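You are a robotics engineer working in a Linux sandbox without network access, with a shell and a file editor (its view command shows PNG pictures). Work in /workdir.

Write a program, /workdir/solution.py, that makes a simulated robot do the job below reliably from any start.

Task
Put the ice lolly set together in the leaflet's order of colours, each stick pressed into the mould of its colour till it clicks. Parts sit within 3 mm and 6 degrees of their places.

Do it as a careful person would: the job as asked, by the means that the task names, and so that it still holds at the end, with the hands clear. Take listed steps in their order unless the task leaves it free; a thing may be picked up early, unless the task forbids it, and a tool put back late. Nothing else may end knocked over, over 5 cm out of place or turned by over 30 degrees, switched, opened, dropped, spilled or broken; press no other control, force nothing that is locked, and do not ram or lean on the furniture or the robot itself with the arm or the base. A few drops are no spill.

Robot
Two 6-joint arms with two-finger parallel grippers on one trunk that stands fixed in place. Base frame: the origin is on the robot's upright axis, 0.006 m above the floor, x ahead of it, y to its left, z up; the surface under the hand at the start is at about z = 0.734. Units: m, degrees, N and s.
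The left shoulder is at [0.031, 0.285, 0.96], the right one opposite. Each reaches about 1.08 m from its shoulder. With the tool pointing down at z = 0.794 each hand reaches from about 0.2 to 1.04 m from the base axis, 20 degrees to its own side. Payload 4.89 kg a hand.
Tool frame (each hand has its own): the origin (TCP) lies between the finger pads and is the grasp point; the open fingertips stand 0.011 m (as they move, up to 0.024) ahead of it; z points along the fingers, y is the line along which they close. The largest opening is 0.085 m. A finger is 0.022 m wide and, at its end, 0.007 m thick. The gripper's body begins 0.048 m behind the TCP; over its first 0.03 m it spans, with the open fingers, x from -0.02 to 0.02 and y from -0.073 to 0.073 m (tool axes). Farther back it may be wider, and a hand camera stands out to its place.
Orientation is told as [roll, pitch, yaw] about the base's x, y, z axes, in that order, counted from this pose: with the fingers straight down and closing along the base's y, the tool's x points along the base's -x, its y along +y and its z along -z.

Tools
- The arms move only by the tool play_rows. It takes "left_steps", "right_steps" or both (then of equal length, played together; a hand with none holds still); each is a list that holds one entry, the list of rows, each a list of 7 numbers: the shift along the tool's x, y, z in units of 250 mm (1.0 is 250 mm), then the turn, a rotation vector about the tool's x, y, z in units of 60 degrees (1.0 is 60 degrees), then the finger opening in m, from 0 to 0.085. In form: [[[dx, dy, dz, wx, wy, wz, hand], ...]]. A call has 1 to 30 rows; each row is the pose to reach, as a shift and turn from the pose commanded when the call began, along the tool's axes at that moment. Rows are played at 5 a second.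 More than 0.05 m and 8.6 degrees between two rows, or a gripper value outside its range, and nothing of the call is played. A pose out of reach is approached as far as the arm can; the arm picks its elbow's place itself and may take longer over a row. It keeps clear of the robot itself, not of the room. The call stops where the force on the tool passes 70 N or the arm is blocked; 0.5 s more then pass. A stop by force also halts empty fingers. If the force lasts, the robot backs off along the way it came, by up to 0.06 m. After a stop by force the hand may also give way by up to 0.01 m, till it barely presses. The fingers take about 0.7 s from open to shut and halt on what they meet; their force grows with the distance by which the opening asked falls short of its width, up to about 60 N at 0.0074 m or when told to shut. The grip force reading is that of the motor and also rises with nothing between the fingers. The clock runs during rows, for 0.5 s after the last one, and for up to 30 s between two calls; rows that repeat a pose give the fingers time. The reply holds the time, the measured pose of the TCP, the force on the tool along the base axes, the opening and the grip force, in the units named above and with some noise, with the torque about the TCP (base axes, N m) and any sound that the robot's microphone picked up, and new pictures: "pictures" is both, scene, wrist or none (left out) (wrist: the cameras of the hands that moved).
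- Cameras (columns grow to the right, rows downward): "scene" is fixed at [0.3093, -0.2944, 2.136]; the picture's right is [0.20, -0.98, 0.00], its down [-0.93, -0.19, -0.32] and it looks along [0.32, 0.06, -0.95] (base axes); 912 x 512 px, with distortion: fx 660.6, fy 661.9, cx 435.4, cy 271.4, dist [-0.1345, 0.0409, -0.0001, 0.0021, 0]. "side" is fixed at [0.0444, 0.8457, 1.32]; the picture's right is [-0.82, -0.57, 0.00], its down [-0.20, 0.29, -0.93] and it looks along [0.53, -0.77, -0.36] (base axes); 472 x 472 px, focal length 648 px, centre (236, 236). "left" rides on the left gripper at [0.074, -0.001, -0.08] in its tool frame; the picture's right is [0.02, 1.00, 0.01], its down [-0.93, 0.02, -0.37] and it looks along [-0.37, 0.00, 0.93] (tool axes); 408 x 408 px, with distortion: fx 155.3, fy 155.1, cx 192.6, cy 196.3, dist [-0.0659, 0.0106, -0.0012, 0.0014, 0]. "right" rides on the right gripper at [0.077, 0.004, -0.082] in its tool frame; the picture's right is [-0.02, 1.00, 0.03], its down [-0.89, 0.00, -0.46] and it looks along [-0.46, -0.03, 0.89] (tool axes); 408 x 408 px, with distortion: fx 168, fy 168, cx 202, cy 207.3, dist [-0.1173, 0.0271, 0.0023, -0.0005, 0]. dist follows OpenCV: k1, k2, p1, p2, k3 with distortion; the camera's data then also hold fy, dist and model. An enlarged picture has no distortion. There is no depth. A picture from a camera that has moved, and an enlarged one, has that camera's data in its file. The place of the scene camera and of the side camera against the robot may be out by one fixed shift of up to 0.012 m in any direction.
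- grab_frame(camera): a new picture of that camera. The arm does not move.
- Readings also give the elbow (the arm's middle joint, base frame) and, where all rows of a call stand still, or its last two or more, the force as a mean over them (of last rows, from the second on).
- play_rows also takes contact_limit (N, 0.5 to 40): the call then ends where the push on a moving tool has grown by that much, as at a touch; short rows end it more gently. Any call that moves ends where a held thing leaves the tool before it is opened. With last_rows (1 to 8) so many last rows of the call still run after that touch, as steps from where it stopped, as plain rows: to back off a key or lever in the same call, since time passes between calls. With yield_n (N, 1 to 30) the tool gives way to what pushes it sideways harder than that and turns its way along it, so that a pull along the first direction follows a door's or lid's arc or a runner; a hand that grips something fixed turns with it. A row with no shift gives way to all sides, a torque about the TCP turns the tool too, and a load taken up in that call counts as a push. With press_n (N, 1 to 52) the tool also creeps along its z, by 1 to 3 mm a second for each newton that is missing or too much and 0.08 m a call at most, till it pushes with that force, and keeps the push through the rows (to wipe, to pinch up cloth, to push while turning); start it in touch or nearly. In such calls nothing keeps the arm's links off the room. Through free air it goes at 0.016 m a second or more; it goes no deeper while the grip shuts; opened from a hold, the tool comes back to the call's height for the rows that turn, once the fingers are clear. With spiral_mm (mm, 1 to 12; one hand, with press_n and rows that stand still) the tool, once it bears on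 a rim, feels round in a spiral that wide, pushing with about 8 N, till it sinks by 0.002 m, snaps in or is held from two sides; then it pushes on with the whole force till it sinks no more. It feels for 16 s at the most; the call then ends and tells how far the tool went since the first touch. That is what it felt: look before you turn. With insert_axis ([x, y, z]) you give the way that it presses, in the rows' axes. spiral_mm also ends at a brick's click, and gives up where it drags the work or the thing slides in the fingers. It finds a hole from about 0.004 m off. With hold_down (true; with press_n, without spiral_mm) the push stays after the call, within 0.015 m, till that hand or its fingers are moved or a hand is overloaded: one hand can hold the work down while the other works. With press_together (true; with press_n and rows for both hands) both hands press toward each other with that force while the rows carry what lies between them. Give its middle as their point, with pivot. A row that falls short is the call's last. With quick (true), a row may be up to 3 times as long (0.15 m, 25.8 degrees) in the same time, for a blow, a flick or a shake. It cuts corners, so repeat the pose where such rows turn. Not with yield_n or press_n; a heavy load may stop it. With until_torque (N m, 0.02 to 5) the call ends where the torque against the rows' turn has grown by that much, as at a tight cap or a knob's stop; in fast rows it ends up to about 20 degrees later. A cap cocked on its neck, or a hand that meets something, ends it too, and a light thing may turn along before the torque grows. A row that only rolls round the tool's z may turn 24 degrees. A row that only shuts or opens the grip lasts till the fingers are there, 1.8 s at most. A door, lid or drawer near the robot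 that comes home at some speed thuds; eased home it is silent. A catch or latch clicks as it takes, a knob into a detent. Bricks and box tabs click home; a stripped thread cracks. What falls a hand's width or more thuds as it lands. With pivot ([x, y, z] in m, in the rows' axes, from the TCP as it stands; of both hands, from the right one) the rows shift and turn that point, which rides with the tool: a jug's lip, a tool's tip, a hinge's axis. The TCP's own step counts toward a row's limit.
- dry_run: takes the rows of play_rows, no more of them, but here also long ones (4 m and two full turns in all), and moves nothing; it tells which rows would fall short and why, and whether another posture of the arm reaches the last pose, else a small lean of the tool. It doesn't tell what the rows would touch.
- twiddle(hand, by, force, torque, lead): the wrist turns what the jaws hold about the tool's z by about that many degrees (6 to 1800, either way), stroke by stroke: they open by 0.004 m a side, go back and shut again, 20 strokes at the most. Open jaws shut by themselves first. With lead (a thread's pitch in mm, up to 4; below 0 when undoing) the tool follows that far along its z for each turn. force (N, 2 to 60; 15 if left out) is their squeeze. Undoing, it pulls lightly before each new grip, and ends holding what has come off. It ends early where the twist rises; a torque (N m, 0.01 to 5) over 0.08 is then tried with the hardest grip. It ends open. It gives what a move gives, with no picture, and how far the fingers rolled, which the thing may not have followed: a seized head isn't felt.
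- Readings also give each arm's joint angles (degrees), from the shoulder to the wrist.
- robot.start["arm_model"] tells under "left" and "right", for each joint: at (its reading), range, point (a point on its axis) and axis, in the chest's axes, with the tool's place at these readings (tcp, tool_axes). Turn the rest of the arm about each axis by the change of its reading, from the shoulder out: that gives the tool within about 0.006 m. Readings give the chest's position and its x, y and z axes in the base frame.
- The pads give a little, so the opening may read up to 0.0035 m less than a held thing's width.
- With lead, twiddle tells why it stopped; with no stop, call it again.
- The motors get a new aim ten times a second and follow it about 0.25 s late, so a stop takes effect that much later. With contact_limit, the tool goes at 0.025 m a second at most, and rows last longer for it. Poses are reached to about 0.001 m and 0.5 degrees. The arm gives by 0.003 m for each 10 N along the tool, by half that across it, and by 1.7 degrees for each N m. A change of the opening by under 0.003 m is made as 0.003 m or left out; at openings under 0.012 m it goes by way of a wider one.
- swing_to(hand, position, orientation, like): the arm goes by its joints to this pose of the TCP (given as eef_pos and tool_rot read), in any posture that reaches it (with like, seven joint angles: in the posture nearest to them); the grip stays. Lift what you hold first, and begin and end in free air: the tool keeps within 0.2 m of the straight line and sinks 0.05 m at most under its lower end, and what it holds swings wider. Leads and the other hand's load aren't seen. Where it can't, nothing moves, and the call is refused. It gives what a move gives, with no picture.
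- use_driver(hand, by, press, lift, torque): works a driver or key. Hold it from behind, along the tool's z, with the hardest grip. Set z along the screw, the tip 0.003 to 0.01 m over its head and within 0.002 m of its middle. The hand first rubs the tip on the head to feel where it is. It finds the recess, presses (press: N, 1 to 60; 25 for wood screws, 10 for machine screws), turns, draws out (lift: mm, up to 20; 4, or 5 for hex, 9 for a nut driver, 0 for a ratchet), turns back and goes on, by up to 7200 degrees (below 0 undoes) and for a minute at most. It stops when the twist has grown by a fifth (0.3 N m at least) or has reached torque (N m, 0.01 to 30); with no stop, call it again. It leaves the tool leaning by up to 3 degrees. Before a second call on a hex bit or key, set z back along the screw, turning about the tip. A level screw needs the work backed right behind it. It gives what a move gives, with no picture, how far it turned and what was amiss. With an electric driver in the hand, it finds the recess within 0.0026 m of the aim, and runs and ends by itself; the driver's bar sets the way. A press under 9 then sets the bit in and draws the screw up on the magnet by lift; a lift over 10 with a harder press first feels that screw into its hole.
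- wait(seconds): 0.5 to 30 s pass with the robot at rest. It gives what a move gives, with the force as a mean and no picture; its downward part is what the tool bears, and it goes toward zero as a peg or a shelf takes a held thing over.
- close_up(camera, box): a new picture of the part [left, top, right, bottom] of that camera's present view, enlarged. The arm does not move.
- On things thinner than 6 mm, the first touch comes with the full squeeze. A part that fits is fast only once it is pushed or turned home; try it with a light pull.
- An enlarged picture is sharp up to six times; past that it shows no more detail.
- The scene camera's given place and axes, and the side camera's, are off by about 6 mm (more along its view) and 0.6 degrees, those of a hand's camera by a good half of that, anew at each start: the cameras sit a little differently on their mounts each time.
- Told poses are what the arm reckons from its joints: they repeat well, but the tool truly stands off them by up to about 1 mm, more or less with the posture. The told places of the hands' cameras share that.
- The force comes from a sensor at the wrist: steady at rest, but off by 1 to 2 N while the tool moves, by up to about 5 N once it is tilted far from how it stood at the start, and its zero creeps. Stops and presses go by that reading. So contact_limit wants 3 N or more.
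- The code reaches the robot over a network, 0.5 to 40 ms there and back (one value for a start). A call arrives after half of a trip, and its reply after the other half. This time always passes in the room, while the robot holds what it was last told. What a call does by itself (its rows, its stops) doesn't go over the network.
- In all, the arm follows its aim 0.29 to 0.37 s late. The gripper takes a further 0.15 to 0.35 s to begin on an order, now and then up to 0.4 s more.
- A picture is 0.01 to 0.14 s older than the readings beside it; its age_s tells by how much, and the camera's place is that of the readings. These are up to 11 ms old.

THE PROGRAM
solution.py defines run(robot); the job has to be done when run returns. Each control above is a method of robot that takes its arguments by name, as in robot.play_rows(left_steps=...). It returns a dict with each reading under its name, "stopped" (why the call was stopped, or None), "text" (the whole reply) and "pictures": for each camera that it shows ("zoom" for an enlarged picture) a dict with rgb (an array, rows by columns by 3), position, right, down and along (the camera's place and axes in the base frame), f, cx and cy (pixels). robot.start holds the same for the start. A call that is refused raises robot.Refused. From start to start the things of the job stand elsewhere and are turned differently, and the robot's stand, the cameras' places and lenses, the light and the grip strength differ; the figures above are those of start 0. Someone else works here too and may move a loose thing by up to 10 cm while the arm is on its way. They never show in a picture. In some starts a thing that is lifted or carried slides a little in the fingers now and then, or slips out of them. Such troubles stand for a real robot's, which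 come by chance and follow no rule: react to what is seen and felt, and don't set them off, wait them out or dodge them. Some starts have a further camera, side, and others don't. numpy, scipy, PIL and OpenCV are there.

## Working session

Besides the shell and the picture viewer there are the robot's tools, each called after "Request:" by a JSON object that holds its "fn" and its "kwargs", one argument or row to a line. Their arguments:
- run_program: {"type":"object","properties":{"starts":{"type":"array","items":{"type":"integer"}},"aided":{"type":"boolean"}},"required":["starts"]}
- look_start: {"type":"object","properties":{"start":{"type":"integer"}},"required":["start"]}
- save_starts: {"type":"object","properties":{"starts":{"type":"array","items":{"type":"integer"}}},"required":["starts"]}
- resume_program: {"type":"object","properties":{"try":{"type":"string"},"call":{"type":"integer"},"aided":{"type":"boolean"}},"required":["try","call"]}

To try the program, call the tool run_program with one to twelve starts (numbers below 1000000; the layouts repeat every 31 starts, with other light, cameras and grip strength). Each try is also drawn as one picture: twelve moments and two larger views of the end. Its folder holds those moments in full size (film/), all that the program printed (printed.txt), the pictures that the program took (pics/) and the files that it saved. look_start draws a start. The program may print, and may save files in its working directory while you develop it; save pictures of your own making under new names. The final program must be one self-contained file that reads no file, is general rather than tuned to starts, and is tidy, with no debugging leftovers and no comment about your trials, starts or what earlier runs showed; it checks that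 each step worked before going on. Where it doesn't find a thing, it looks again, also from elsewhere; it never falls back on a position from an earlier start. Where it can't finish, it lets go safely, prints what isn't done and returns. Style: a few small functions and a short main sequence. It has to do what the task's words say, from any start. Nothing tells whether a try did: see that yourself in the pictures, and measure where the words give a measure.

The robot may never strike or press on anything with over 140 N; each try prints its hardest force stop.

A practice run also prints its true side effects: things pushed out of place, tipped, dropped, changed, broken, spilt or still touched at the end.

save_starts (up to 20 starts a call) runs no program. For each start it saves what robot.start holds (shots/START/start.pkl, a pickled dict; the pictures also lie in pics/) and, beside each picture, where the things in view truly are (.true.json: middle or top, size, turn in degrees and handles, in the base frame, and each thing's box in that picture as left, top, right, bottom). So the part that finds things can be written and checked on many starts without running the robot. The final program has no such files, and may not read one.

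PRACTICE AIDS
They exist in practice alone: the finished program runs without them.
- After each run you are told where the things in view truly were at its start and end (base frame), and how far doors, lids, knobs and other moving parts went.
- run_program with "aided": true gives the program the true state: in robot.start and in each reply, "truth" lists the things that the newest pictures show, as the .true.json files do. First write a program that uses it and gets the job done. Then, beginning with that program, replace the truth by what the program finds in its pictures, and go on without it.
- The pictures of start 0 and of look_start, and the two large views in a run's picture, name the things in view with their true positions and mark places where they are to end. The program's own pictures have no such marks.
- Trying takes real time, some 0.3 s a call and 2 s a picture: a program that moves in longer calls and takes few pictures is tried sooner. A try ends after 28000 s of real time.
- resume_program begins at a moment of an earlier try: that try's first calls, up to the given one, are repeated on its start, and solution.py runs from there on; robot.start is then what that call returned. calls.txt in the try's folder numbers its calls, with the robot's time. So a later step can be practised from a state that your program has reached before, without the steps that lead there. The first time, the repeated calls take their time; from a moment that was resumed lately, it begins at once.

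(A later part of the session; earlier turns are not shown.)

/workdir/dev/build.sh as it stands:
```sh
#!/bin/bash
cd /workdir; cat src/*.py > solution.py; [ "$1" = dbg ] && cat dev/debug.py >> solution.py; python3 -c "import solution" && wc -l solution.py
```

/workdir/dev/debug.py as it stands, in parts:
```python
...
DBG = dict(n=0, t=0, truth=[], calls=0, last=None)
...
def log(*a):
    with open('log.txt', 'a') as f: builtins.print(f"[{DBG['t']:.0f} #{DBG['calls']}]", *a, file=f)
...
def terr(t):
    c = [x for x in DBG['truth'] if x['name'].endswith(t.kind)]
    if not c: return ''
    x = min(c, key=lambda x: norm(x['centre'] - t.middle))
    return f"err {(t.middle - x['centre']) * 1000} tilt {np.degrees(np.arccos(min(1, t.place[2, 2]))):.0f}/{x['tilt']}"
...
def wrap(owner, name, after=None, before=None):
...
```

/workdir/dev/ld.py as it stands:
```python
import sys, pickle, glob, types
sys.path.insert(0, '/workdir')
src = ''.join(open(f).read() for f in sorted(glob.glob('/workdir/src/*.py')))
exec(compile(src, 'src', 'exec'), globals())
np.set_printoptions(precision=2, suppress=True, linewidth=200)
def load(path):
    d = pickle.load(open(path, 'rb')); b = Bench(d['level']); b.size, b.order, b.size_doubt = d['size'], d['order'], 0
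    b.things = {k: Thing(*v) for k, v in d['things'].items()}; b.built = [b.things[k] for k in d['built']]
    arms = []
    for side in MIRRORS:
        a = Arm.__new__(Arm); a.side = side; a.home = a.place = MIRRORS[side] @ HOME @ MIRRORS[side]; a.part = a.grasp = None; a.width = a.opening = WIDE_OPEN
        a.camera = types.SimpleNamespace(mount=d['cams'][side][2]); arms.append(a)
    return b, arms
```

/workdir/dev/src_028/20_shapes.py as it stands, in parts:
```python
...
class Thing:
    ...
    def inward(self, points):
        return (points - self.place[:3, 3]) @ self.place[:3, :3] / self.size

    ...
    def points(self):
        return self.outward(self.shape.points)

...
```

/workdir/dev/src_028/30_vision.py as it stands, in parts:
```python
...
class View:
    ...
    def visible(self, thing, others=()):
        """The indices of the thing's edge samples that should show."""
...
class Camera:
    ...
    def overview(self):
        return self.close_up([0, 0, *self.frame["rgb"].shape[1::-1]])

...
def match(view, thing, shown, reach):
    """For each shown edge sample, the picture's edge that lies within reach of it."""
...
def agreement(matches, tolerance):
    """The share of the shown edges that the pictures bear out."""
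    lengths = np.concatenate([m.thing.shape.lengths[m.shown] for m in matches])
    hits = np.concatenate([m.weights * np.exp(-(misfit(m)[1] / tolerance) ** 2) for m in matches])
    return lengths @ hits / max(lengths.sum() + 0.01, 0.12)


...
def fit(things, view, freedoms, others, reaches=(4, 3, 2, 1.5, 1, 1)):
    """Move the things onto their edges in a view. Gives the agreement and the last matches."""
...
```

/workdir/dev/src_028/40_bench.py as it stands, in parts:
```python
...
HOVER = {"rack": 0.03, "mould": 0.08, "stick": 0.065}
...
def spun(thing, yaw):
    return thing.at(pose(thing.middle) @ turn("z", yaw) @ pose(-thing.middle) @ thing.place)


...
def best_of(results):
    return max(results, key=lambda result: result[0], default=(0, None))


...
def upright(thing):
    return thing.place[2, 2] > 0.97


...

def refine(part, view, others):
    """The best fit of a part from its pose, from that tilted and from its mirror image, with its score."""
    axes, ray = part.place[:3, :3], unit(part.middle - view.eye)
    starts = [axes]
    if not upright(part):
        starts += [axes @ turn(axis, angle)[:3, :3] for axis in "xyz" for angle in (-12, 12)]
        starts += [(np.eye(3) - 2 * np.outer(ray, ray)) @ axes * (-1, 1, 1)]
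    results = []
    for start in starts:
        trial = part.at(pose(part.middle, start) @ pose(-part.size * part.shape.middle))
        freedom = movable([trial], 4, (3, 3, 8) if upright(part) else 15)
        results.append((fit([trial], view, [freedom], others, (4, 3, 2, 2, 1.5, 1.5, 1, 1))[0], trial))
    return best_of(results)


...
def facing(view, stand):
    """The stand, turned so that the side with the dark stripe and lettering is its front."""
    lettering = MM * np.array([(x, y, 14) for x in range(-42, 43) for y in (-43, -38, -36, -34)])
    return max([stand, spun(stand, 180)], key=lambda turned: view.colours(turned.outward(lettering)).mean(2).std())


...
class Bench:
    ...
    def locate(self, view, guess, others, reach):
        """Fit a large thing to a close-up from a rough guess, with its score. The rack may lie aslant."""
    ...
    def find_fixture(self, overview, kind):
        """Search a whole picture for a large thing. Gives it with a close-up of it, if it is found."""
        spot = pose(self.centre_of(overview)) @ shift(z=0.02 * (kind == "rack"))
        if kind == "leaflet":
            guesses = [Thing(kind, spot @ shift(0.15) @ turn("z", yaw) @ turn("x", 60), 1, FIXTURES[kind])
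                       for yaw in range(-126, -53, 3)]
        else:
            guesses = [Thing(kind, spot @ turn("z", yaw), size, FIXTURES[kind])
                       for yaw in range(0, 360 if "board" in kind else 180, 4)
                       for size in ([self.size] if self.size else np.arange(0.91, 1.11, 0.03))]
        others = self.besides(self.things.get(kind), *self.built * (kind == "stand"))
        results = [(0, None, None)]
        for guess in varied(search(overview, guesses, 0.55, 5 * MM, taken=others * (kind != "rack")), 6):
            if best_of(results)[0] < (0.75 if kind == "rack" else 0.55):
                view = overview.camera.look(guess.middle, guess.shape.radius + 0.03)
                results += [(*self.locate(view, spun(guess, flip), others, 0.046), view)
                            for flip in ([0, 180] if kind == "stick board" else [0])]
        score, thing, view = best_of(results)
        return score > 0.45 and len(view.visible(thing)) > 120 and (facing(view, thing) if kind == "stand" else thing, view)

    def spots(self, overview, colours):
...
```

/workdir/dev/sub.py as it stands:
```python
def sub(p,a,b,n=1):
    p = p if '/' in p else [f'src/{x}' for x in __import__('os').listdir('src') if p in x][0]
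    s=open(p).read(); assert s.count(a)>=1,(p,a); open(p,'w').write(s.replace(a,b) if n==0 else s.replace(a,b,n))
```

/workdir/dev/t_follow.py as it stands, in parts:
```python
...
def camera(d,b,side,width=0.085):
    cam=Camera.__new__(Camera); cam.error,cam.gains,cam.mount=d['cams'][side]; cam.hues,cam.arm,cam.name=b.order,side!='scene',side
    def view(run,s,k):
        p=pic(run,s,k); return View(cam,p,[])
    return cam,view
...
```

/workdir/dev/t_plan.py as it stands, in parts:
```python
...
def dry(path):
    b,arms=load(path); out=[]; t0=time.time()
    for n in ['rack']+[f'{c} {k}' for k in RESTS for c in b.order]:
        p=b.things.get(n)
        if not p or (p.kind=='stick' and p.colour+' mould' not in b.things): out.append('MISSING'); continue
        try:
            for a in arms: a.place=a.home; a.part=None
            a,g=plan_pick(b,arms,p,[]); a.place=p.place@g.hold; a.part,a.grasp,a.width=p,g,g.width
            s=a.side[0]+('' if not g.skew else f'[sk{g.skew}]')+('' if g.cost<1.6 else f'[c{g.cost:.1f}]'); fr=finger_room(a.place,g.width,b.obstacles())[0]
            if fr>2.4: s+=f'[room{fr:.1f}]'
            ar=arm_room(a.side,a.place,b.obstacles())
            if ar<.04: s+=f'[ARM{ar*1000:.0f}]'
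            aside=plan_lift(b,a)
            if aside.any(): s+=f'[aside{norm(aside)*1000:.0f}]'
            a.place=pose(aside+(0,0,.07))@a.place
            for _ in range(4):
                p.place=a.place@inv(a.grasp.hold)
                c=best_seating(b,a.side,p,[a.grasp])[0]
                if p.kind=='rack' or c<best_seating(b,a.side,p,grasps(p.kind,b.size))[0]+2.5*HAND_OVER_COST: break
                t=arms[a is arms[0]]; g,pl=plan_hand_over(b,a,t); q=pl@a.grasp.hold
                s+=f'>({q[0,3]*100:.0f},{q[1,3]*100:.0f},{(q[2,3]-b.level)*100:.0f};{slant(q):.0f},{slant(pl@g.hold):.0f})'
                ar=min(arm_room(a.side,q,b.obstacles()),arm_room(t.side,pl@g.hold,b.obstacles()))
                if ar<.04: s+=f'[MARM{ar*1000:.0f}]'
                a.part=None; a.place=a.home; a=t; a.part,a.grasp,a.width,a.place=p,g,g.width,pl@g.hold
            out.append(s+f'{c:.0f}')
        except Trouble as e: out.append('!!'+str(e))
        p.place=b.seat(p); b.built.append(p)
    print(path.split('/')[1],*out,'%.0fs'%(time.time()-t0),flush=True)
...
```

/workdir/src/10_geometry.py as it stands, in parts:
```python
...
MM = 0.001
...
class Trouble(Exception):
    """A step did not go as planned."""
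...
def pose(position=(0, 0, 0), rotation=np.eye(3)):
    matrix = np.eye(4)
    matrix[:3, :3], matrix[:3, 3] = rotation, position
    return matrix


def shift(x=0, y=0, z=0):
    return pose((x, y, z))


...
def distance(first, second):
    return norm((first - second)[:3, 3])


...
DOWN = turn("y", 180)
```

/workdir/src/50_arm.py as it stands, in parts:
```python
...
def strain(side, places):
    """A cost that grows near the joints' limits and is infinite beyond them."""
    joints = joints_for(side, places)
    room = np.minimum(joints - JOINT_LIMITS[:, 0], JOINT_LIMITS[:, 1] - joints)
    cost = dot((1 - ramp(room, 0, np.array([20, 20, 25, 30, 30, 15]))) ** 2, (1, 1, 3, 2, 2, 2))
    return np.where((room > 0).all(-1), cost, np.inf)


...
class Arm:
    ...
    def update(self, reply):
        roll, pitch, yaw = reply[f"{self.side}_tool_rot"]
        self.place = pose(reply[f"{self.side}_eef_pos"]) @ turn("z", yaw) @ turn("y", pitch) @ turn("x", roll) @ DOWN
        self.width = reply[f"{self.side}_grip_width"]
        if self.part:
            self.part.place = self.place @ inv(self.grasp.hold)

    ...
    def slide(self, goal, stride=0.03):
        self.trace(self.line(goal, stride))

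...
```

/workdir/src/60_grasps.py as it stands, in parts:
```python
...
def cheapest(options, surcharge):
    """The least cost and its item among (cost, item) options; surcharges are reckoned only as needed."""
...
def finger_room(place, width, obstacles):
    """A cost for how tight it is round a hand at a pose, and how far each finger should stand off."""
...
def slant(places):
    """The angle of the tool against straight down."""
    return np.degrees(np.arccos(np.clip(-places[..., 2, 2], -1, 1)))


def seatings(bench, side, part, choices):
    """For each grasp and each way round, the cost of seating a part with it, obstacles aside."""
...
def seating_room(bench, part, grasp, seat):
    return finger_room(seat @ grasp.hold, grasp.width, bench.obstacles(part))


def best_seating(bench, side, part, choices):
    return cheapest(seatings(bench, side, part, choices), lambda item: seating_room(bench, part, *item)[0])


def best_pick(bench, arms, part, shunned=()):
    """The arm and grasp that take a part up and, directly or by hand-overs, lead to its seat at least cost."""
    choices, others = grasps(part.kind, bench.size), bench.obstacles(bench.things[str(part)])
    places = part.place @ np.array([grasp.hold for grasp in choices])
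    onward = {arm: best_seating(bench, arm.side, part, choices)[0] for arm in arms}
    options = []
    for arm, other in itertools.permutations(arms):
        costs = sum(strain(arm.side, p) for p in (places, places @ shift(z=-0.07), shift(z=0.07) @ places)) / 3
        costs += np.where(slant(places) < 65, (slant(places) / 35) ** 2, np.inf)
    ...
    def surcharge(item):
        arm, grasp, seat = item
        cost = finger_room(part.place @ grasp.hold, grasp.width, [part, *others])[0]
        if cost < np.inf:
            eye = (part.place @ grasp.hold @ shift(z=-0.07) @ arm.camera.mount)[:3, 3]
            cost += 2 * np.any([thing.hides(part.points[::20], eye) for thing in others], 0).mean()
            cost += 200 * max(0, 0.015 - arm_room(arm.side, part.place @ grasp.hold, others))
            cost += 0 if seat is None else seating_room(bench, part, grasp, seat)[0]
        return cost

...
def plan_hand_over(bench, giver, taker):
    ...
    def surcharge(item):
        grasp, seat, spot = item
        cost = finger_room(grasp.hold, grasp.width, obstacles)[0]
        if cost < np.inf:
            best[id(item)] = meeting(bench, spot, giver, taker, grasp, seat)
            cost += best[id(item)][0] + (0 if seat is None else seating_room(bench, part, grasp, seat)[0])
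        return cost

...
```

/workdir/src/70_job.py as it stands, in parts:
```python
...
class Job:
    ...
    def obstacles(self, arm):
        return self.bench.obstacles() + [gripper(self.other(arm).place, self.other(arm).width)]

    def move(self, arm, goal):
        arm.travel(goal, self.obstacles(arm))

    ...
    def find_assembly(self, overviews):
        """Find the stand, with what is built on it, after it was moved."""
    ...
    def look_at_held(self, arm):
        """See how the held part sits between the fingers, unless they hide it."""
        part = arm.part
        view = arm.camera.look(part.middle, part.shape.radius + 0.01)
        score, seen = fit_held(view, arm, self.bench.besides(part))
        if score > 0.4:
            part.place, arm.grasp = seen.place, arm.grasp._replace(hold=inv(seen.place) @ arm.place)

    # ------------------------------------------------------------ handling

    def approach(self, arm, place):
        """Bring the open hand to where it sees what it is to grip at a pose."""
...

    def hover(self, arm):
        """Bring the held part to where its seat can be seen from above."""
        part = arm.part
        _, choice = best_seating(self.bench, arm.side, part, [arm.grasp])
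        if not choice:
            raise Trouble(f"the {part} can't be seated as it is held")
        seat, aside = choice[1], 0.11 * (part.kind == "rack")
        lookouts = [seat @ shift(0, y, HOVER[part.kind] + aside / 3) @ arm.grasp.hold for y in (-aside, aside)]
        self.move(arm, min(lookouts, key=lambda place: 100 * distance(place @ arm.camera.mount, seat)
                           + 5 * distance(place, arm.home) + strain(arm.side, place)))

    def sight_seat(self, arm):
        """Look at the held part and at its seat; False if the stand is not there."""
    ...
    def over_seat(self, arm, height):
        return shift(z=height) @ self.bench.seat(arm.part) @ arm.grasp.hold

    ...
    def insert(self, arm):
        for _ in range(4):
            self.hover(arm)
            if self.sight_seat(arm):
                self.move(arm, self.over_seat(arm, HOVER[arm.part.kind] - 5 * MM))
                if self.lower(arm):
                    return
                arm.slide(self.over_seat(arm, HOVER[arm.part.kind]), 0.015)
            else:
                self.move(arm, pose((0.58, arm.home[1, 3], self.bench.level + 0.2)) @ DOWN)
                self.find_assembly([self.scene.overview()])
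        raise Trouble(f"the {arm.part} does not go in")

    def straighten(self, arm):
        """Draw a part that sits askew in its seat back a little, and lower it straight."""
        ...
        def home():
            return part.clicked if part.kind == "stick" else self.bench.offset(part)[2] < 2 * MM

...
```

```bash
cd /workdir && cat > /tmp/e.py <<'E'
import sys; sys.path.insert(0,'dev')
from sub import sub
sub('40_', '''def refine(part, view, others):
''', '''def lacks_handle(view, part, others):
    """Whether a picture shows no handle on what seems an upright stick: an empty mould's rim looks like a guard."""
    shown = view.visible(part, others)
    handle = shown[part.shape.points[shown, 2] > 0.055]
    return (part.kind == "stick" and upright(part) and len(handle) > 35
            and agreement([match(view, part, handle, MM)], 0.7 * MM) < 0.42)


def refine(part, view, others):
''')
sub('40_', '''        results.append((fit([trial], view, [freedom], others, (4, 3, 2, 2, 1.5, 1.5, 1, 1))[0], trial))
''', '''        score, _ = fit([trial], view, [freedom], others, (4, 3, 2, 2, 1.5, 1.5, 1, 1))
        results.append((score - 0.2 * lacks_handle(view, trial, others), trial))
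''')
sub('40_', '''                results += [(*self.locate(view, spun(guess, flip), others, 0.046), view)
                            for flip in ([0, 180] if kind == "stick board" else [0])]
        score, thing, view = best_of(results)
        return score > 0.45 and len(view.visible(thing)) > 120 and (facing(view, thing) if kind == "stand" else thing, view)
''', '''                for flip in [0, 180] if kind == "stick board" else [0]:
                    score, thing = self.locate(view, spun(guess, flip), others, 0.046)
                    results.append((score * (len(view.visible(thing, others)) > 120), thing, view))
        score, thing, view = best_of(results)
        return score > 0.45 and (facing(view, thing) if kind == "stand" else thing, view)
''')
sub('70_', '''        part = arm.part
        _, choice = best_seating(self.bench, arm.side, part, [arm.grasp])
        if not choice:
            raise Trouble(f"the {part} can't be seated as it is held")
        seat, aside = choice[1], 0.11 * (part.kind == "rack")
        lookouts = [seat @ shift(0, y, HOVER[part.kind] + aside / 3) @ arm.grasp.hold for y in (-aside, aside)]
        self.move(arm, min(lookouts, key=lambda place: 100 * distance(place @ arm.camera.mount, seat)
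                           + 5 * distance(place, arm.home) + strain(arm.side, place)))
''', '''        self.move(arm, plan_lookout(self.bench, arm))
''')
sub('70_', '''    def hover(self, arm):
        """Bring the held part to where its seat can be seen from above."""
        self.move(arm, plan_lookout(self.bench, arm))

''', '')
sub('70_', '''        for _ in range(4):
            self.hover(arm)
            if self.sight_seat(arm):
''', '''        """Bring the held part over its seat and lower it in. A stand that was moved is searched for."""
        just_found = False
        for _ in range(5):
            self.move(arm, plan_lookout(self.bench, arm))
            if self.sight_seat(arm) or just_found:
''')
sub('70_', '''                arm.slide(self.over_seat(arm, HOVER[arm.part.kind]), 0.015)
            else:
                self.move(arm, pose((0.58, arm.home[1, 3], self.bench.level + 0.2)) @ DOWN)
                self.find_assembly([self.scene.overview()])
''', '''                arm.slide(self.over_seat(arm, HOVER[arm.part.kind]), 0.015)
                just_found = False
            else:
                self.move(arm, pose((0.58, arm.home[1, 3], self.bench.level + 0.2)) @ DOWN)
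                self.find_assembly([self.scene.overview()])
                just_found = True
''')
sub('60_', '''def best_pick(''', '''def plan_lookout(bench, arm):
    """The pose from which a hand sees the seat of what it holds: above it, and with the wide rack beside it."""
    part, options = arm.part, []
    for cost, (grasp, seat) in seatings(bench, arm.side, part, [arm.grasp]):
        for aside in (-0.11, 0.11) if part.kind == "rack" else [0]:
            place = seat @ shift(0, aside, HOVER[part.kind] + abs(aside) / 3) @ grasp.hold
            sight = 100 * distance(place @ arm.camera.mount, seat) + 5 * distance(place, arm.home) if aside else 0
            options.append((cost + sight + strain(arm.side, place), (place, seat)))
    _, choice = cheapest(options, lambda item: seating_room(bench, part, arm.grasp, item[1]))
    if not choice:
        raise Trouble(f"the {part} can't be seated as it is held")
    return choice[0]


def best_pick(''')
sub('60_', '''    return finger_room(seat @ grasp.hold, grasp.width, bench.obstacles(part))
''', '''    return finger_room(seat @ grasp.hold, grasp.width, bench.obstacles(bench.things[str(part)]))[0]
''')
sub('60_', 'seating_room(bench, part, *item)[0])', 'seating_room(bench, part, *item))')
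sub('60_', '''            cost += 0 if seat is None else seating_room(bench, part, grasp, seat)[0]
''', '''            cost += 0 if seat is None else seating_room(bench, part, grasp, seat)
''')
sub('60_', 'seating_room(bench, part, grasp, seat)[0])', 'seating_room(bench, part, grasp, seat))')
E
python /tmp/e.py; cat >> dev/debug.py <<'E'
wrap(None, 'plan_drag', lambda r, s, b, arms, p: log('DRAG', p, r[0].side, 'slant %.0f' % slant(r[1]), p.inward(r[1][:3, 3]) * 1000, r[2] * 1000))
wrap(None, 'agreement', lambda r, s, *a: DBG.update(agree=r))
wrap(None, 'lacks_handle', lambda r, s, v, p, o: r and DBG['fit'] > 0.55 and log(' no handle', v.camera.name, round(DBG['fit'], 2), round(DBG['agree'], 2), terr(p)))
E
dev/build.sh dbg; OMP_NUM_THREADS=1 python dev/t_plan.py runs/029_start87 runs/029_start84 | cut -c1-300
```

```text
1884 solution.py
029_start87 l1 r0 r0 l0 l>(86,-18,12;50,40)0 l0 r0 r>(86,-12,12;50,60)0 l[aside10]>(86,-12,12;60,52)[MARM30]2 r>(86,-12,12;50,61)0 r>(86,-12,12;50,50)0 r0 r0 22s
029_start84 l[c1.9]2 l0 l0 l0 l0 l[sk12][c4.3]>(80,-12,12;50,50)>(80,-12,12;50,42)0 l0 l[sk12][c4.2]>(80,-12,12;50,66)0 r>(80,-12,12;50,42)0 r>(80,-12,12;70,42)0 r>(80,-12,12;50,50)0 l0 l0 14s
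```

Request:
{"fn": "run_program", "kwargs": {
  "starts": [81,86,87,89,91,92,93,94,96,97,98,99],
  "aided": true
}}

```text
start 81: the program ran to its end; ended at 162 s after 121 calls; force stops 0; side effects: none; picture: runs/030_start81/film.png
truly, at the start (base frame, m): lolly stand middle [0.79, 0.162, 0.789], turned -84.0 degrees; lolly rack middle [0.828, 0.541, 0.768], turned -174.0 degrees; lolly mould middle [0.61, 0.48, 0.756], turned -23.0 degrees; lolly mould middle [0.945, 0.254, 0.787], turned 161.0 degrees; lolly mould middle [0.708, 0.337, 0.793], turned -18.0 degrees; lolly mould middle [0.76, 0.436, 0.793], turned 97.0 degrees; lolly mould middle [0.982, 0.469, 0.793], turned 12.0 degrees; lolly mould middle [0.844, 0.445, 0.793], turned 96.0 degrees; lolly stick middle [0.817, -0.199, 0.763], turned -48.0 degrees; lolly stick middle [0.837, 0.046, 0.784], turned -8.0 degrees; lolly stick middle [0.914, -0.193, 0.763], turned -36.0 degrees; lolly stick middle [0.747, -0.123, 0.766], turned -140.0 degrees; lolly stick middle [0.903, -0.137, 0.797], turned -84.0 degrees; lolly stick middle [0.895, -0.062, 0.797], turned -84.0 degrees; mould board middle [0.838, 0.45, 0.767], turned -84.0 degrees; stick board middle [0.894, -0.1, 0.767], turned -84.0 degrees
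truly, at the end (base frame, m): lolly stand middle [0.79, 0.162, 0.789], turned -84.0 degrees; lolly rack middle [0.828, 0.541, 0.768], turned -174.0 degrees; lolly mould middle [0.61, 0.48, 0.756], turned -23.0 degrees; lolly mould middle [0.945, 0.254, 0.787], turned 161.0 degrees; lolly mould middle [0.708, 0.337, 0.793], turned -18.0 degrees; lolly mould middle [0.76, 0.436, 0.793], turned 97.0 degrees; lolly mould middle [0.982, 0.469, 0.793], turned 12.0 degrees; lolly mould middle [0.844, 0.445, 0.793], turned 96.0 degrees; lolly stick middle [0.817, -0.199, 0.763], turned -48.0 degrees; lolly stick middle [0.837, 0.046, 0.784], turned -8.0 degrees; lolly stick middle [0.914, -0.193, 0.763], turned -36.0 degrees; lolly stick middle [0.747, -0.123, 0.766], turned -140.0 degrees; lolly stick middle [0.903, -0.137, 0.797], turned -84.0 degrees; lolly stick middle [0.895, -0.062, 0.797], turned -84.0 degrees
Not done: rack, red mould, orange mould, yellow mould, green mould, blue mould, purple mould, red stick, orange stick, yellow stick, green stick, blue stick, purple stick.

start 86: the program ran to its end; ended at 926 s after 519 calls; force stops 0; side effects: none; picture: runs/030_start86/film.png
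truly, at the start (base frame, m): lolly stand middle [0.78, -0.055, 0.787], turned 38.0 degrees; lolly rack middle [0.826, 0.324, 0.766], turned -178.0 degrees; lolly mould middle [0.919, 0.231, 0.791], turned 92.0 degrees; lolly mould middle [0.695, 0.214, 0.791], turned -168.0 degrees; lolly mould middle [0.754, 0.148, 0.791], turned -86.0 degrees; lolly mould middle [1.057, 0.219, 0.785], turned 139.0 degrees; lolly mould middle [0.838, 0.152, 0.791], turned 92.0 degrees; lolly mould middle [0.835, 0.228, 0.791], turned -88.0 degrees; lolly stick middle [0.726, -0.259, 0.763], turned 95.0 degrees; lolly stick middle [0.854, -0.359, 0.795], turned -102.0 degrees; lolly stick middle [0.714, -0.376, 0.763], turned 76.0 degrees; lolly stick middle [0.873, -0.123, 0.757], turned 103.0 degrees; lolly stick middle [0.868, -0.284, 0.795], turned -101.0 degrees; lolly stick middle [0.922, -0.206, 0.757], turned 175.0 degrees; mould board middle [0.83, 0.233, 0.765], turned -88.0 degrees; stick board middle [0.856, -0.32, 0.765], turned -101.0 degrees
truly, at the end (base frame, m): lolly stand middle [0.779, -0.054, 0.787], turned 38.0 degrees; lolly rack middle [0.78, -0.054, 0.82], turned -142.0 degrees; lolly mould middle [0.701, -0.115, 0.804], turned 38.0 degrees; lolly mould middle [0.733, -0.091, 0.804], turned -142.0 degrees; lolly mould middle [0.764, -0.066, 0.804], turned -142.0 degrees; lolly mould middle [0.796, -0.041, 0.804], turned 38.0 degrees; lolly mould middle [0.826, -0.017, 0.804], turned 38.0 degrees; lolly mould middle [0.858, 0.008, 0.804], turned 37.0 degrees; lolly stick middle [0.701, -0.115, 0.841], turned -142.0 degrees; lolly stick middle [0.733, -0.091, 0.841], turned -140.0 degrees; lolly stick middle [0.765, -0.066, 0.841], turned -142.0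 degrees; lolly stick middle [0.796, -0.041, 0.841], turned -142.0 degrees; lolly stick middle [0.826, -0.017, 0.841], turned 38.0 degrees; lolly stick middle [0.858, 0.007, 0.841], turned -143.0 degrees
The set is put together.

start 87: the program ran to its end; ended at 634 s after 334 calls; force stops 0; side effects: none; picture: runs/030_start87/film.png
truly, at the start (base frame, m): lolly stand middle [0.742, -0.086, 0.784], turned -95.0 degrees; lolly rack middle [0.844, 0.252, 0.764], turned 178.0 degrees; lolly mould middle [0.844, -0.099, 0.782], turned 84.0 degrees; lolly mould middle [0.839, -0.19, 0.782], turned -92.0 degrees; lolly mould middle [0.762, 0.19, 0.788], turned 84.0 degrees; lolly mould middle [0.615, 0.12, 0.752], turned -139.0 degrees; lolly mould middle [0.84, 0.182, 0.788], turned 84.0 degrees; lolly mould middle [0.901, -0.041, 0.782], turned -155.0 degrees; lolly stick middle [0.644, -0.351, 0.76], turned -148.0 degrees; lolly stick middle [0.726, -0.255, 0.754], turned -29.0 degrees; lolly stick middle [0.711, -0.454, 0.759], turned -5.0 degrees; lolly stick middle [0.809, -0.476, 0.756], turned -168.0 degrees; lolly stick middle [0.792, -0.319, 0.791], turned 86.0 degrees; lolly stick middle [0.794, -0.39, 0.791], turned 91.0 degrees; stick board middle [0.788, -0.355, 0.763], turned -89.0 degrees; yellow t-shirt middle [0.738, -0.597, 0.774], its own corners (two of the hem, then the upper outer ends) [[0.657, -0.598, 0.742], [0.731, -0.588, 0.742], [0.775, -0.7, 0.742], [0.688, -0.523, 0.742]], the middle of its top edge [0.827, -0.629, 0.742], 20% lying open
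truly, at the end (base frame, m): lolly stand middle [0.742, -0.086, 0.784], turned -95.0 degrees; lolly rack middle [0.742, -0.086, 0.815], turned 85.0 degrees; lolly mould middle [0.749, 0.007, 0.8], turned 85.0 degrees; lolly mould middle [0.747, -0.03, 0.8], turned -94.0 degrees; lolly mould middle [0.743, -0.068, 0.8], turned 85.0 degrees; lolly mould middle [0.74, -0.105, 0.8], turned -95.0 degrees; lolly mould middle [0.737, -0.142, 0.8], turned 86.0 degrees; lolly mould middle [0.734, -0.18, 0.8], turned -94.0 degrees; lolly stick middle [0.749, 0.006, 0.835], turned -95.0 degrees; lolly stick middle [0.747, -0.03, 0.835], turned -95.0 degrees; lolly stick middle [0.744, -0.068, 0.835], turned -94.0 degrees; lolly stick middle [0.74, -0.105, 0.835], turned -95.0 degrees; lolly stick middle [0.738, -0.142, 0.835], turned 86.0 degrees; lolly stick middle [0.735, -0.18, 0.835], turned 86.0 degrees
The set is put together.

start 89: the program ran to its end; ended at 646 s after 345 calls; force stops 0; side effects: none; picture: runs/030_start89/film.png
truly, at the start (base frame, m): lolly stand middle [0.757, -0.006, 0.777], turned -95.0 degrees; lolly rack middle [0.878, 0.361, 0.757], turned -5.0 degrees; lolly mould middle [0.868, 0.269, 0.781], turned -95.0 degrees; lolly mould middle [0.86, -0.013, 0.775], turned 136.0 degrees; lolly mould middle [0.696, 0.274, 0.775], turned -40.0 degrees; lolly mould middle [0.946, 0.081, 0.775], turned -17.0 degrees; lolly mould middle [0.868, 0.062, 0.775], turned 101.0 degrees; lolly mould middle [0.782, 0.204, 0.781], turned -95.0 degrees; lolly stick middle [0.94, -0.385, 0.748], turned -10.0 degrees; lolly stick middle [0.794, -0.316, 0.784], turned -104.0 degrees; lolly stick middle [0.879, -0.118, 0.748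], turned 17.0 degrees; lolly stick middle [0.676, -0.204, 0.755], turned -149.0 degrees; lolly stick middle [0.651, -0.28, 0.754], turned -153.0 degrees; lolly stick middle [0.807, -0.245, 0.784], turned -97.0 degrees; stick board middle [0.795, -0.279, 0.756], turned -101.0 degrees; yellow t-shirt middle [0.744, -0.512, 0.766], its own corners (two of the hem, then the upper outer ends) [[0.663, -0.511, 0.734], [0.738, -0.502, 0.734], [0.779, -0.615, 0.734], [0.695, -0.436, 0.734]], the middle of its top edge [0.833, -0.544, 0.735], 20% lying open
truly, at the end (base frame, m): lolly stand middle [0.757, -0.006, 0.777], turned -95.0 degrees; lolly rack middle [0.756, -0.006, 0.809], turned 85.0 degrees; lolly mould middle [0.765, 0.089, 0.793], turned -95.0 degrees; lolly mould middle [0.762, 0.051, 0.793], turned 85.0 degrees; lolly mould middle [0.758, 0.013, 0.793], turned -95.0 degrees; lolly mould middle [0.755, -0.025, 0.793], turned -95.0 degrees; lolly mould middle [0.751, -0.063, 0.793], turned 85.0 degrees; lolly mould middle [0.748, -0.1, 0.793], turned -95.0 degrees; lolly stick middle [0.766, 0.089, 0.829], turned -95.0 degrees; lolly stick middle [0.762, 0.051, 0.828], turned -95.0 degrees; lolly stick middle [0.758, 0.013, 0.829], turned -95.0 degrees; lolly stick middle [0.754, -0.025, 0.828], turned -95.0 degrees; lolly stick middle [0.751, -0.063, 0.828], turned -95.0 degrees; lolly stick middle [0.748, -0.1, 0.828], turned -95.0 degrees
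The set is put together.

start 91: the program ran to its end; ended at 654 s after 339 calls; force stops 0; side effects: none; picture: runs/030_start91/film.png
truly, at the start (base frame, m): lolly stand middle [0.711, -0.129, 0.779], turned -177.0 degrees; lolly rack middle [0.833, 0.269, 0.758], turned -2.0 degrees; lolly mould middle [0.751, 0.104, 0.783], turned 88.0 degrees; lolly mould middle [0.865, 0.013, 0.777], turned 112.0 degrees; lolly mould middle [0.593, 0.136, 0.756], turned 109.0 degrees; lolly mould middle [0.936, 0.01, 0.777], turned -58.0 degrees; lolly mould middle [0.77, 0.006, 0.777], turned -98.0 degrees; lolly mould middle [0.835, 0.175, 0.783], turned 88.0 degrees; lolly stick middle [0.94, -0.161, 0.75], turned 83.0 degrees; lolly stick middle [0.804, -0.41, 0.786], turned 91.0 degrees; lolly stick middle [0.935, -0.238, 0.75], turned -5.0 degrees; lolly stick middle [0.662, -0.411, 0.756], turned 89.0 degrees; lolly stick middle [0.65, -0.309, 0.754], turned -172.0 degrees; lolly stick middle [0.803, -0.337, 0.786], turned -91.0 degrees; yellow t-shirt middle [0.769, -0.608, 0.767], its own corners (two of the hem, then the upper outer ends) [[0.688, -0.613, 0.736], [0.762, -0.598, 0.735], [0.811, -0.709, 0.735], [0.715, -0.536, 0.735]], the middle of its top edge [0.86, -0.635, 0.736], 20% lying open; stick board middle [0.799, -0.374, 0.757], turned -89.0 degrees
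truly, at the end (base frame, m): lolly stand middle [0.711, -0.129, 0.779], turned -177.0 degrees; lolly rack middle [0.712, -0.129, 0.811], turned -177.0 degrees; lolly mould middle [0.809, -0.123, 0.795], turned 4.0 degrees; lolly mould middle [0.77, -0.125, 0.795], turned -177.0 degrees; lolly mould middle [0.731, -0.128, 0.795], turned -177.0 degrees; lolly mould middle [0.693, -0.131, 0.795], turned 3.0 degrees; lolly mould middle [0.655, -0.132, 0.795], turned -177.0 degrees; lolly mould middle [0.616, -0.135, 0.795], turned 3.0 degrees; lolly stick middle [0.809, -0.124, 0.831], turned 3.0 degrees; lolly stick middle [0.77, -0.125, 0.831], turned 3.0 degrees; lolly stick middle [0.732, -0.129, 0.831], turned 3.0 degrees; lolly stick middle [0.693, -0.131, 0.831], turned 3.0 degrees; lolly stick middle [0.655, -0.132, 0.831], turned -176.0 degrees; lolly stick middle [0.616, -0.135, 0.831], turned -177.0 degrees
The set is put together.

start 92: the program ran to its end; ended at 604 s after 329 calls; force stops 0; side effects: none; picture: runs/030_start92/film.png
truly, at the start (base frame, m): lolly stand middle [0.769, 0.008, 0.776], turned 36.0 degrees; lolly rack middle [0.863, 0.362, 0.757], turned 177.0 degrees; lolly mould middle [0.984, 0.1, 0.774], turned 16.0 degrees; lolly mould middle [0.855, 0.294, 0.78], turned 84.0 degrees; lolly mould middle [0.777, 0.302, 0.78], turned 84.0 degrees; lolly mould middle [0.933, -0.081, 0.774], turned 129.0 degrees; lolly mould middle [1.106, 0.276, 0.774], turned -171.0 degrees; lolly mould middle [0.714, 0.274, 0.78], turned -51.0 degrees; lolly stick middle [0.845, -0.201, 0.784], turned -93.0 degrees; lolly stick middle [0.767, -0.197, 0.784], turned -93.0 degrees; lolly stick middle [0.889, -0.338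, 0.748], turned -11.0 degrees; lolly stick middle [0.676, -0.189, 0.748], turned 153.0 degrees; lolly stick middle [0.841, -0.272, 0.784], turned -99.0 degrees; lolly stick middle [0.734, -0.331, 0.748], turned 156.0 degrees; stick board middle [0.838, -0.236, 0.756], turned -93.0 degrees; yellow t-shirt middle [0.804, -0.482, 0.767], its own corners (two of the hem, then the upper outer ends) [[0.724, -0.487, 0.735], [0.797, -0.472, 0.735], [0.846, -0.583, 0.734], [0.751, -0.409, 0.734]], the middle of its top edge [0.895, -0.509, 0.735], 20% lying open
truly, at the end (base frame, m): lolly stand middle [0.769, 0.008, 0.776], turned 36.0 degrees; lolly rack middle [0.769, 0.008, 0.808], turned 36.0 degrees; lolly mould middle [0.694, -0.047, 0.792], turned 36.0 degrees; lolly mould middle [0.725, -0.025, 0.792], turned 36.0 degrees; lolly mould middle [0.754, -0.003, 0.792], turned 36.0 degrees; lolly mould middle [0.784, 0.019, 0.792], turned -144.0 degrees; lolly mould middle [0.814, 0.04, 0.792], turned -144.0 degrees; lolly mould middle [0.845, 0.062, 0.792], turned 36.0 degrees; lolly stick middle [0.694, -0.047, 0.827], turned -144.0 degrees; lolly stick middle [0.725, -0.025, 0.827], turned -145.0 degrees; lolly stick middle [0.754, -0.004, 0.827], turned -144.0 degrees; lolly stick middle [0.784, 0.019, 0.827], turned 36.0 degrees; lolly stick middle [0.815, 0.04, 0.827], turned -144.0 degrees; lolly stick middle [0.845, 0.062, 0.827], turned -144.0 degrees
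The set is put together.

start 93: the program ran to its end; ended at 637 s after 335 calls; force stops 0; side effects: none; picture: runs/030_start93/film.png
truly, at the start (base frame, m): lolly stand middle [0.695, -0.17, 0.776], turned 135.0 degrees; lolly rack middle [0.87, 0.17, 0.757], turned 170.0 degrees; lolly mould middle [0.859, -0.208, 0.774], turned -122.0 degrees; lolly mould middle [0.96, -0.094, 0.746], turned 93.0 degrees; lolly mould middle [0.694, 0.115, 0.746], turned 105.0 degrees; lolly mould middle [0.779, 0.029, 0.78], turned 86.0 degrees; lolly mould middle [0.86, 0.092, 0.78], turned 86.0 degrees; lolly mould middle [0.936, 0.087, 0.78], turned 86.0 degrees; lolly stick middle [0.586, -0.387, 0.749], turned 87.0 degrees; lolly stick middle [0.673, -0.358, 0.749], turned 75.0 degrees; lolly stick middle [0.885, -0.304, 0.749], turned -174.0 degrees; lolly stick middle [0.955, -0.535, 0.749], turned -75.0 degrees; lolly stick middle [0.792, -0.486, 0.783], turned -92.0 degrees; lolly stick middle [0.795, -0.416, 0.783], turned -92.0 degrees; mould board middle [0.856, 0.097, 0.756], turned -94.0 degrees; stick board middle [0.789, -0.451, 0.756], turned -92.0 degrees
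truly, at the end (base frame, m): lolly stand middle [0.694, -0.172, 0.776], turned 135.0 degrees; lolly rack middle [0.695, -0.172, 0.807], turned -45.0 degrees; lolly mould middle [0.758, -0.236, 0.791], turned -45.0 degrees; lolly mould middle [0.733, -0.21, 0.791], turned -46.0 degrees; lolly mould middle [0.708, -0.185, 0.791], turned -45.0 degrees; lolly mould middle [0.682, -0.159, 0.791], turned 135.0 degrees; lolly mould middle [0.657, -0.133, 0.791], turned 135.0 degrees; lolly mould middle [0.631, -0.108, 0.791], turned 135.0 degrees; lolly stick middle [0.758, -0.236, 0.825], turned 135.0 degrees; lolly stick middle [0.733, -0.21, 0.825], turned -45.0 degrees; lolly stick middle [0.708, -0.185, 0.825], turned -45.0 degrees; lolly stick middle [0.682, -0.159, 0.825], turned -45.0 degrees; lolly stick middle [0.657, -0.134, 0.825], turned -45.0 degrees; lolly stick middle [0.631, -0.108, 0.825], turned -45.0 degrees
The set is put together.

start 94: the program ran to its end; ended at 572 s after 328 calls; force stops 0; side effects: none; picture: runs/030_start94/film.png
truly, at the start (base frame, m): lolly stand middle [0.78, 0.087, 0.782], turned -96.0 degrees; lolly rack middle [0.849, 0.456, 0.761], turned -172.0 degrees; lolly mould middle [0.938, 0.198, 0.779], turned 164.0 degrees; lolly mould middle [0.845, 0.299, 0.786], turned 94.0 degrees; lolly mould middle [0.694, 0.323, 0.786], turned -52.0 degrees; lolly mould middle [0.84, 0.374, 0.786], turned 94.0 degrees; lolly mould middle [0.921, 0.127, 0.779], turned 170.0 degrees; lolly mould middle [0.761, 0.293, 0.786], turned 94.0 degrees; lolly stick middle [0.845, -0.07, 0.752], turned -14.0 degrees; lolly stick middle [0.693, -0.005, 0.752], turned 166.0 degrees; lolly stick middle [0.969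, -0.049, 0.752], turned 24.0 degrees; lolly stick middle [0.876, -0.145, 0.789], turned -92.0 degrees; lolly stick middle [0.869, -0.22, 0.789], turned -95.0 degrees; lolly stick middle [1.029, -0.16, 0.756], turned 46.0 degrees; mould board middle [0.835, 0.379, 0.76], turned -86.0 degrees; stick board middle [0.867, -0.182, 0.76], turned -95.0 degrees
truly, at the end (base frame, m): lolly stand middle [0.78, 0.087, 0.782], turned -96.0 degrees; lolly rack middle [0.78, 0.088, 0.815], turned -96.0 degrees; lolly mould middle [0.79, 0.187, 0.798], turned 84.0 degrees; lolly mould middle [0.786, 0.147, 0.798], turned 84.0 degrees; lolly mould middle [0.782, 0.108, 0.798], turned -96.0 degrees; lolly mould middle [0.778, 0.068, 0.798], turned 84.0 degrees; lolly mould middle [0.774, 0.028, 0.798], turned 84.0 degrees; lolly mould middle [0.77, -0.012, 0.798], turned 84.0 degrees; lolly stick middle [0.791, 0.187, 0.836], turned -96.0 degrees; lolly stick middle [0.786, 0.147, 0.836], turned -96.0 degrees; lolly stick middle [0.782, 0.107, 0.836], turned -96.0 degrees; lolly stick middle [0.779, 0.068, 0.836], turned -96.0 degrees; lolly stick middle [0.774, 0.028, 0.836], turned -96.0 degrees; lolly stick middle [0.771, -0.012, 0.836], turned 84.0 degrees
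The set is put together.

start 96: the program ran to its end; ended at 672 s after 377 calls; force stops 0; side effects: none; picture: runs/030_start96/film.png
truly, at the start (base frame, m): lolly stand middle [0.758, -0.033, 0.788], turned 166.0 degrees; lolly rack middle [0.87, 0.343, 0.77], turned 169.0 degrees; lolly mould middle [0.706, 0.308, 0.786], turned -50.0 degrees; lolly mould middle [1.056, 0.219, 0.786], turned -61.0 degrees; lolly mould middle [0.798, 0.29, 0.792], turned 79.0 degrees; lolly mould middle [0.777, 0.127, 0.786], turned 16.0 degrees; lolly mould middle [0.775, 0.069, 0.786], turned -97.0 degrees; lolly mould middle [0.87, 0.276, 0.792], turned -100.0 degrees; lolly stick middle [0.886, 0.072, 0.762], turned -49.0 degrees; lolly stick middle [0.794, -0.314, 0.795], turned 100.0 degrees; lolly stick middle [0.983, -0.35, 0.762], turned 133.0 degrees; lolly stick middle [0.665, -0.138, 0.762], turned -18.0 degrees; lolly stick middle [0.739, -0.152, 0.762], turned -77.0 degrees; lolly stick middle [0.782, -0.247, 0.795], turned 100.0 degrees; stick board middle [0.784, -0.281, 0.769], turned -80.0 degrees; yellow t-shirt middle [0.741, -0.497, 0.781], its own corners (two of the hem, then the upper outer ends) [[0.66, -0.497, 0.749], [0.734, -0.488, 0.749], [0.776, -0.601, 0.748], [0.692, -0.422, 0.748]], the middle of its top edge [0.829, -0.53, 0.749], 20% lying open
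truly, at the end (base frame, m): lolly stand middle [0.759, -0.034, 0.788], turned 166.0 degrees; lolly rack middle [0.759, -0.034, 0.818], turned -14.0 degrees; lolly mould middle [0.844, -0.056, 0.803], turned 166.0 degrees; lolly mould middle [0.81, -0.048, 0.803], turned -14.0 degrees; lolly mould middle [0.776, -0.039, 0.803], turned -14.0 degrees; lolly mould middle [0.742, -0.03, 0.803], turned -14.0 degrees; lolly mould middle [0.708, -0.021, 0.803], turned -14.0 degrees; lolly mould middle [0.674, -0.013, 0.803], turned 166.0 degrees; lolly stick middle [0.844, -0.056, 0.836], turned 166.0 degrees; lolly stick middle [0.811, -0.047, 0.836], turned 166.0 degrees; lolly stick middle [0.776, -0.039, 0.836], turned -14.0 degrees; lolly stick middle [0.742, -0.029, 0.836], turned 166.0 degrees; lolly stick middle [0.708, -0.021, 0.836], turned -15.0 degrees; lolly stick middle [0.674, -0.012, 0.836], turned 166.0 degrees
The set is put together.

start 97: the program ran to its end; ended at 600 s after 333 calls; force stops 0; side effects: none; picture: runs/030_start97/film.png
truly, at the start (base frame, m): lolly stand middle [0.744, 0.11, 0.776], turned -87.0 degrees; lolly rack middle [0.818, 0.485, 0.756], turned 3.0 degrees; lolly mould middle [0.863, 0.073, 0.774], turned -113.0 degrees; lolly mould middle [0.827, 0.391, 0.78], turned 94.0 degrees; lolly mould middle [0.597, 0.398, 0.754], turned -76.0 degrees; lolly mould middle [0.944, 0.184, 0.774], turned 121.0 degrees; lolly mould middle [0.949, 0.243, 0.774], turned -97.0 degrees; lolly mould middle [0.748, 0.314, 0.78], turned 93.0 degrees; lolly stick middle [0.632, -0.072, 0.747], turned -135.0 degrees; lolly stick middle [0.836, -0.115, 0.784], turned 95.0 degrees; lolly stick middle [0.853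, -0.262, 0.747], turned -31.0 degrees; lolly stick middle [0.843, -0.188, 0.784], turned 92.0 degrees; lolly stick middle [0.807, -0.063, 0.751], turned 39.0 degrees; lolly stick middle [0.697, -0.21, 0.752], turned 68.0 degrees; stick board middle [0.834, -0.152, 0.755], turned -85.0 degrees; mould board middle [0.822, 0.396, 0.755], turned -87.0 degrees
truly, at the end (base frame, m): lolly stand middle [0.744, 0.11, 0.776], turned -87.0 degrees; lolly rack middle [0.744, 0.109, 0.809], turned 93.0 degrees; lolly mould middle [0.74, 0.206, 0.793], turned -87.0 degrees; lolly mould middle [0.742, 0.168, 0.793], turned 93.0 degrees; lolly mould middle [0.744, 0.128, 0.793], turned 93.0 degrees; lolly mould middle [0.746, 0.089, 0.793], turned 93.0 degrees; lolly mould middle [0.747, 0.051, 0.793], turned 93.0 degrees; lolly mould middle [0.749, 0.012, 0.793], turned 93.0 degrees; lolly stick middle [0.741, 0.207, 0.829], turned -87.0 degrees; lolly stick middle [0.742, 0.168, 0.829], turned 93.0 degrees; lolly stick middle [0.744, 0.128, 0.829], turned -87.0 degrees; lolly stick middle [0.746, 0.089, 0.829], turned 93.0 degrees; lolly stick middle [0.748, 0.051, 0.829], turned -88.0 degrees; lolly stick middle [0.75, 0.012, 0.829], turned -87.0 degrees
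The set is put together.

start 98: the program ran to its end; ended at 781 s after 409 calls; force stops 0; side effects: none; picture: runs/030_start98/film.png
truly, at the start (base frame, m): lolly stand middle [0.784, -0.013, 0.795], turned -84.0 degrees; lolly rack middle [0.861, 0.367, 0.774], turned -9.0 degrees; lolly mould middle [0.852, 0.271, 0.799], turned -100.0 degrees; lolly mould middle [0.962, 0.305, 0.799], turned 97.0 degrees; lolly mould middle [0.769, 0.284, 0.799], turned 79.0 degrees; lolly mould middle [0.979, -0.076, 0.793], turned -88.0 degrees; lolly mould middle [0.903, 0.071, 0.793], turned 75.0 degrees; lolly mould middle [0.697, 0.235, 0.799], turned 139.0 degrees; lolly stick middle [1.004, -0.126, 0.765], turned -41.0 degrees; lolly stick middle [0.719, -0.263, 0.771], turned 66.0 degrees; lolly stick middle [0.734, -0.353, 0.768], turned -96.0 degrees; lolly stick middle [0.697, -0.199, 0.768], turned -115.0 degrees; lolly stick middle [0.865, -0.316, 0.803], turned -92.0 degrees; lolly stick middle [0.869, -0.24, 0.803], turned -93.0 degrees; mould board middle [0.847, 0.277, 0.773], turned -99.0 degrees; red flannel middle [0.813, 0.517, 0.764], its own corners [[0.808, 0.516, 0.752], [0.903, 0.607, 0.753], [0.92, 0.428, 0.751], [0.67, 0.454, 0.751]], 50% lying open
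truly, at the end (base frame, m): lolly stand middle [0.784, -0.015, 0.795], turned -84.0 degrees; lolly rack middle [0.783, -0.015, 0.828], turned 96.0 degrees; lolly mould middle [0.774, 0.084, 0.811], turned -85.0 degrees; lolly mould middle [0.778, 0.045, 0.811], turned 96.0 degrees; lolly mould middle [0.781, 0.004, 0.811], turned 96.0 degrees; lolly mould middle [0.785, -0.035, 0.811], turned 96.0 degrees; lolly mould middle [0.789, -0.075, 0.811], turned 96.0 degrees; lolly mould middle [0.793, -0.115, 0.811], turned 96.0 degrees; lolly stick middle [0.774, 0.084, 0.849], turned 95.0 degrees; lolly stick middle [0.778, 0.045, 0.849], turned -85.0 degrees; lolly stick middle [0.781, 0.004, 0.849], turned 95.0 degrees; lolly stick middle [0.785, -0.035, 0.849], turned -85.0 degrees; lolly stick middle [0.79, -0.075, 0.849], turned -84.0 degrees; lolly stick middle [0.794, -0.115, 0.849], turned -84.0 degrees
The set is put together.

start 99: the program ran to its end; ended at 626 s after 342 calls; force stops 0; side effects: none; picture: runs/030_start99/film.png
truly, at the start (base frame, m): lolly stand middle [0.715, -0.086, 0.794], turned 34.0 degrees; lolly rack middle [0.899, 0.314, 0.773], turned -17.0 degrees; lolly mould middle [0.659, 0.089, 0.76], turned -147.0 degrees; lolly mould middle [0.876, 0.221, 0.798], turned -107.0 degrees; lolly mould middle [0.796, 0.245, 0.798], turned 73.0 degrees; lolly mould middle [0.73, 0.256, 0.798], turned -176.0 degrees; lolly mould middle [1.009, 0.223, 0.798], turned -117.0 degrees; lolly mould middle [0.973, 0.022, 0.792], turned -172.0 degrees; lolly stick middle [0.663, -0.255, 0.77], turned 18.0 degrees; lolly stick middle [0.668, -0.346, 0.77], turned 84.0 degrees; lolly stick middle [0.938, -0.282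, 0.801], turned 173.0 degrees; lolly stick middle [0.893, 0.041, 0.764], turned 63.0 degrees; lolly stick middle [0.816, -0.288, 0.802], turned 89.0 degrees; lolly stick middle [0.815, -0.362, 0.802], turned -91.0 degrees; mould board middle [0.872, 0.227, 0.772], turned -107.0 degrees; red flannel middle [0.875, 0.469, 0.764], its own corners [[0.869, 0.469, 0.751], [0.977, 0.546, 0.753], [0.967, 0.365, 0.751], [0.723, 0.429, 0.751]], 50% lying open
truly, at the end (base frame, m): lolly stand middle [0.718, -0.086, 0.794], turned 34.0 degrees; lolly rack middle [0.718, -0.086, 0.827], turned -146.0 degrees; lolly mould middle [0.637, -0.14, 0.81], turned -146.0 degrees; lolly mould middle [0.67, -0.118, 0.81], turned -146.0 degrees; lolly mould middle [0.702, -0.096, 0.81], turned 34.0 degrees; lolly mould middle [0.735, -0.074, 0.81], turned -146.0 degrees; lolly mould middle [0.768, -0.052, 0.81], turned -146.0 degrees; lolly mould middle [0.801, -0.03, 0.81], turned -146.0 degrees; lolly stick middle [0.637, -0.141, 0.847], turned 34.0 degrees; lolly stick middle [0.67, -0.118, 0.848], turned -146.0 degrees; lolly stick middle [0.703, -0.096, 0.848], turned -146.0 degrees; lolly stick middle [0.735, -0.075, 0.847], turned -146.0 degrees; lolly stick middle [0.768, -0.052, 0.847], turned 34.0 degrees; lolly stick middle [0.801, -0.03, 0.847], turned -146.0 degrees
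The set is put together.
```

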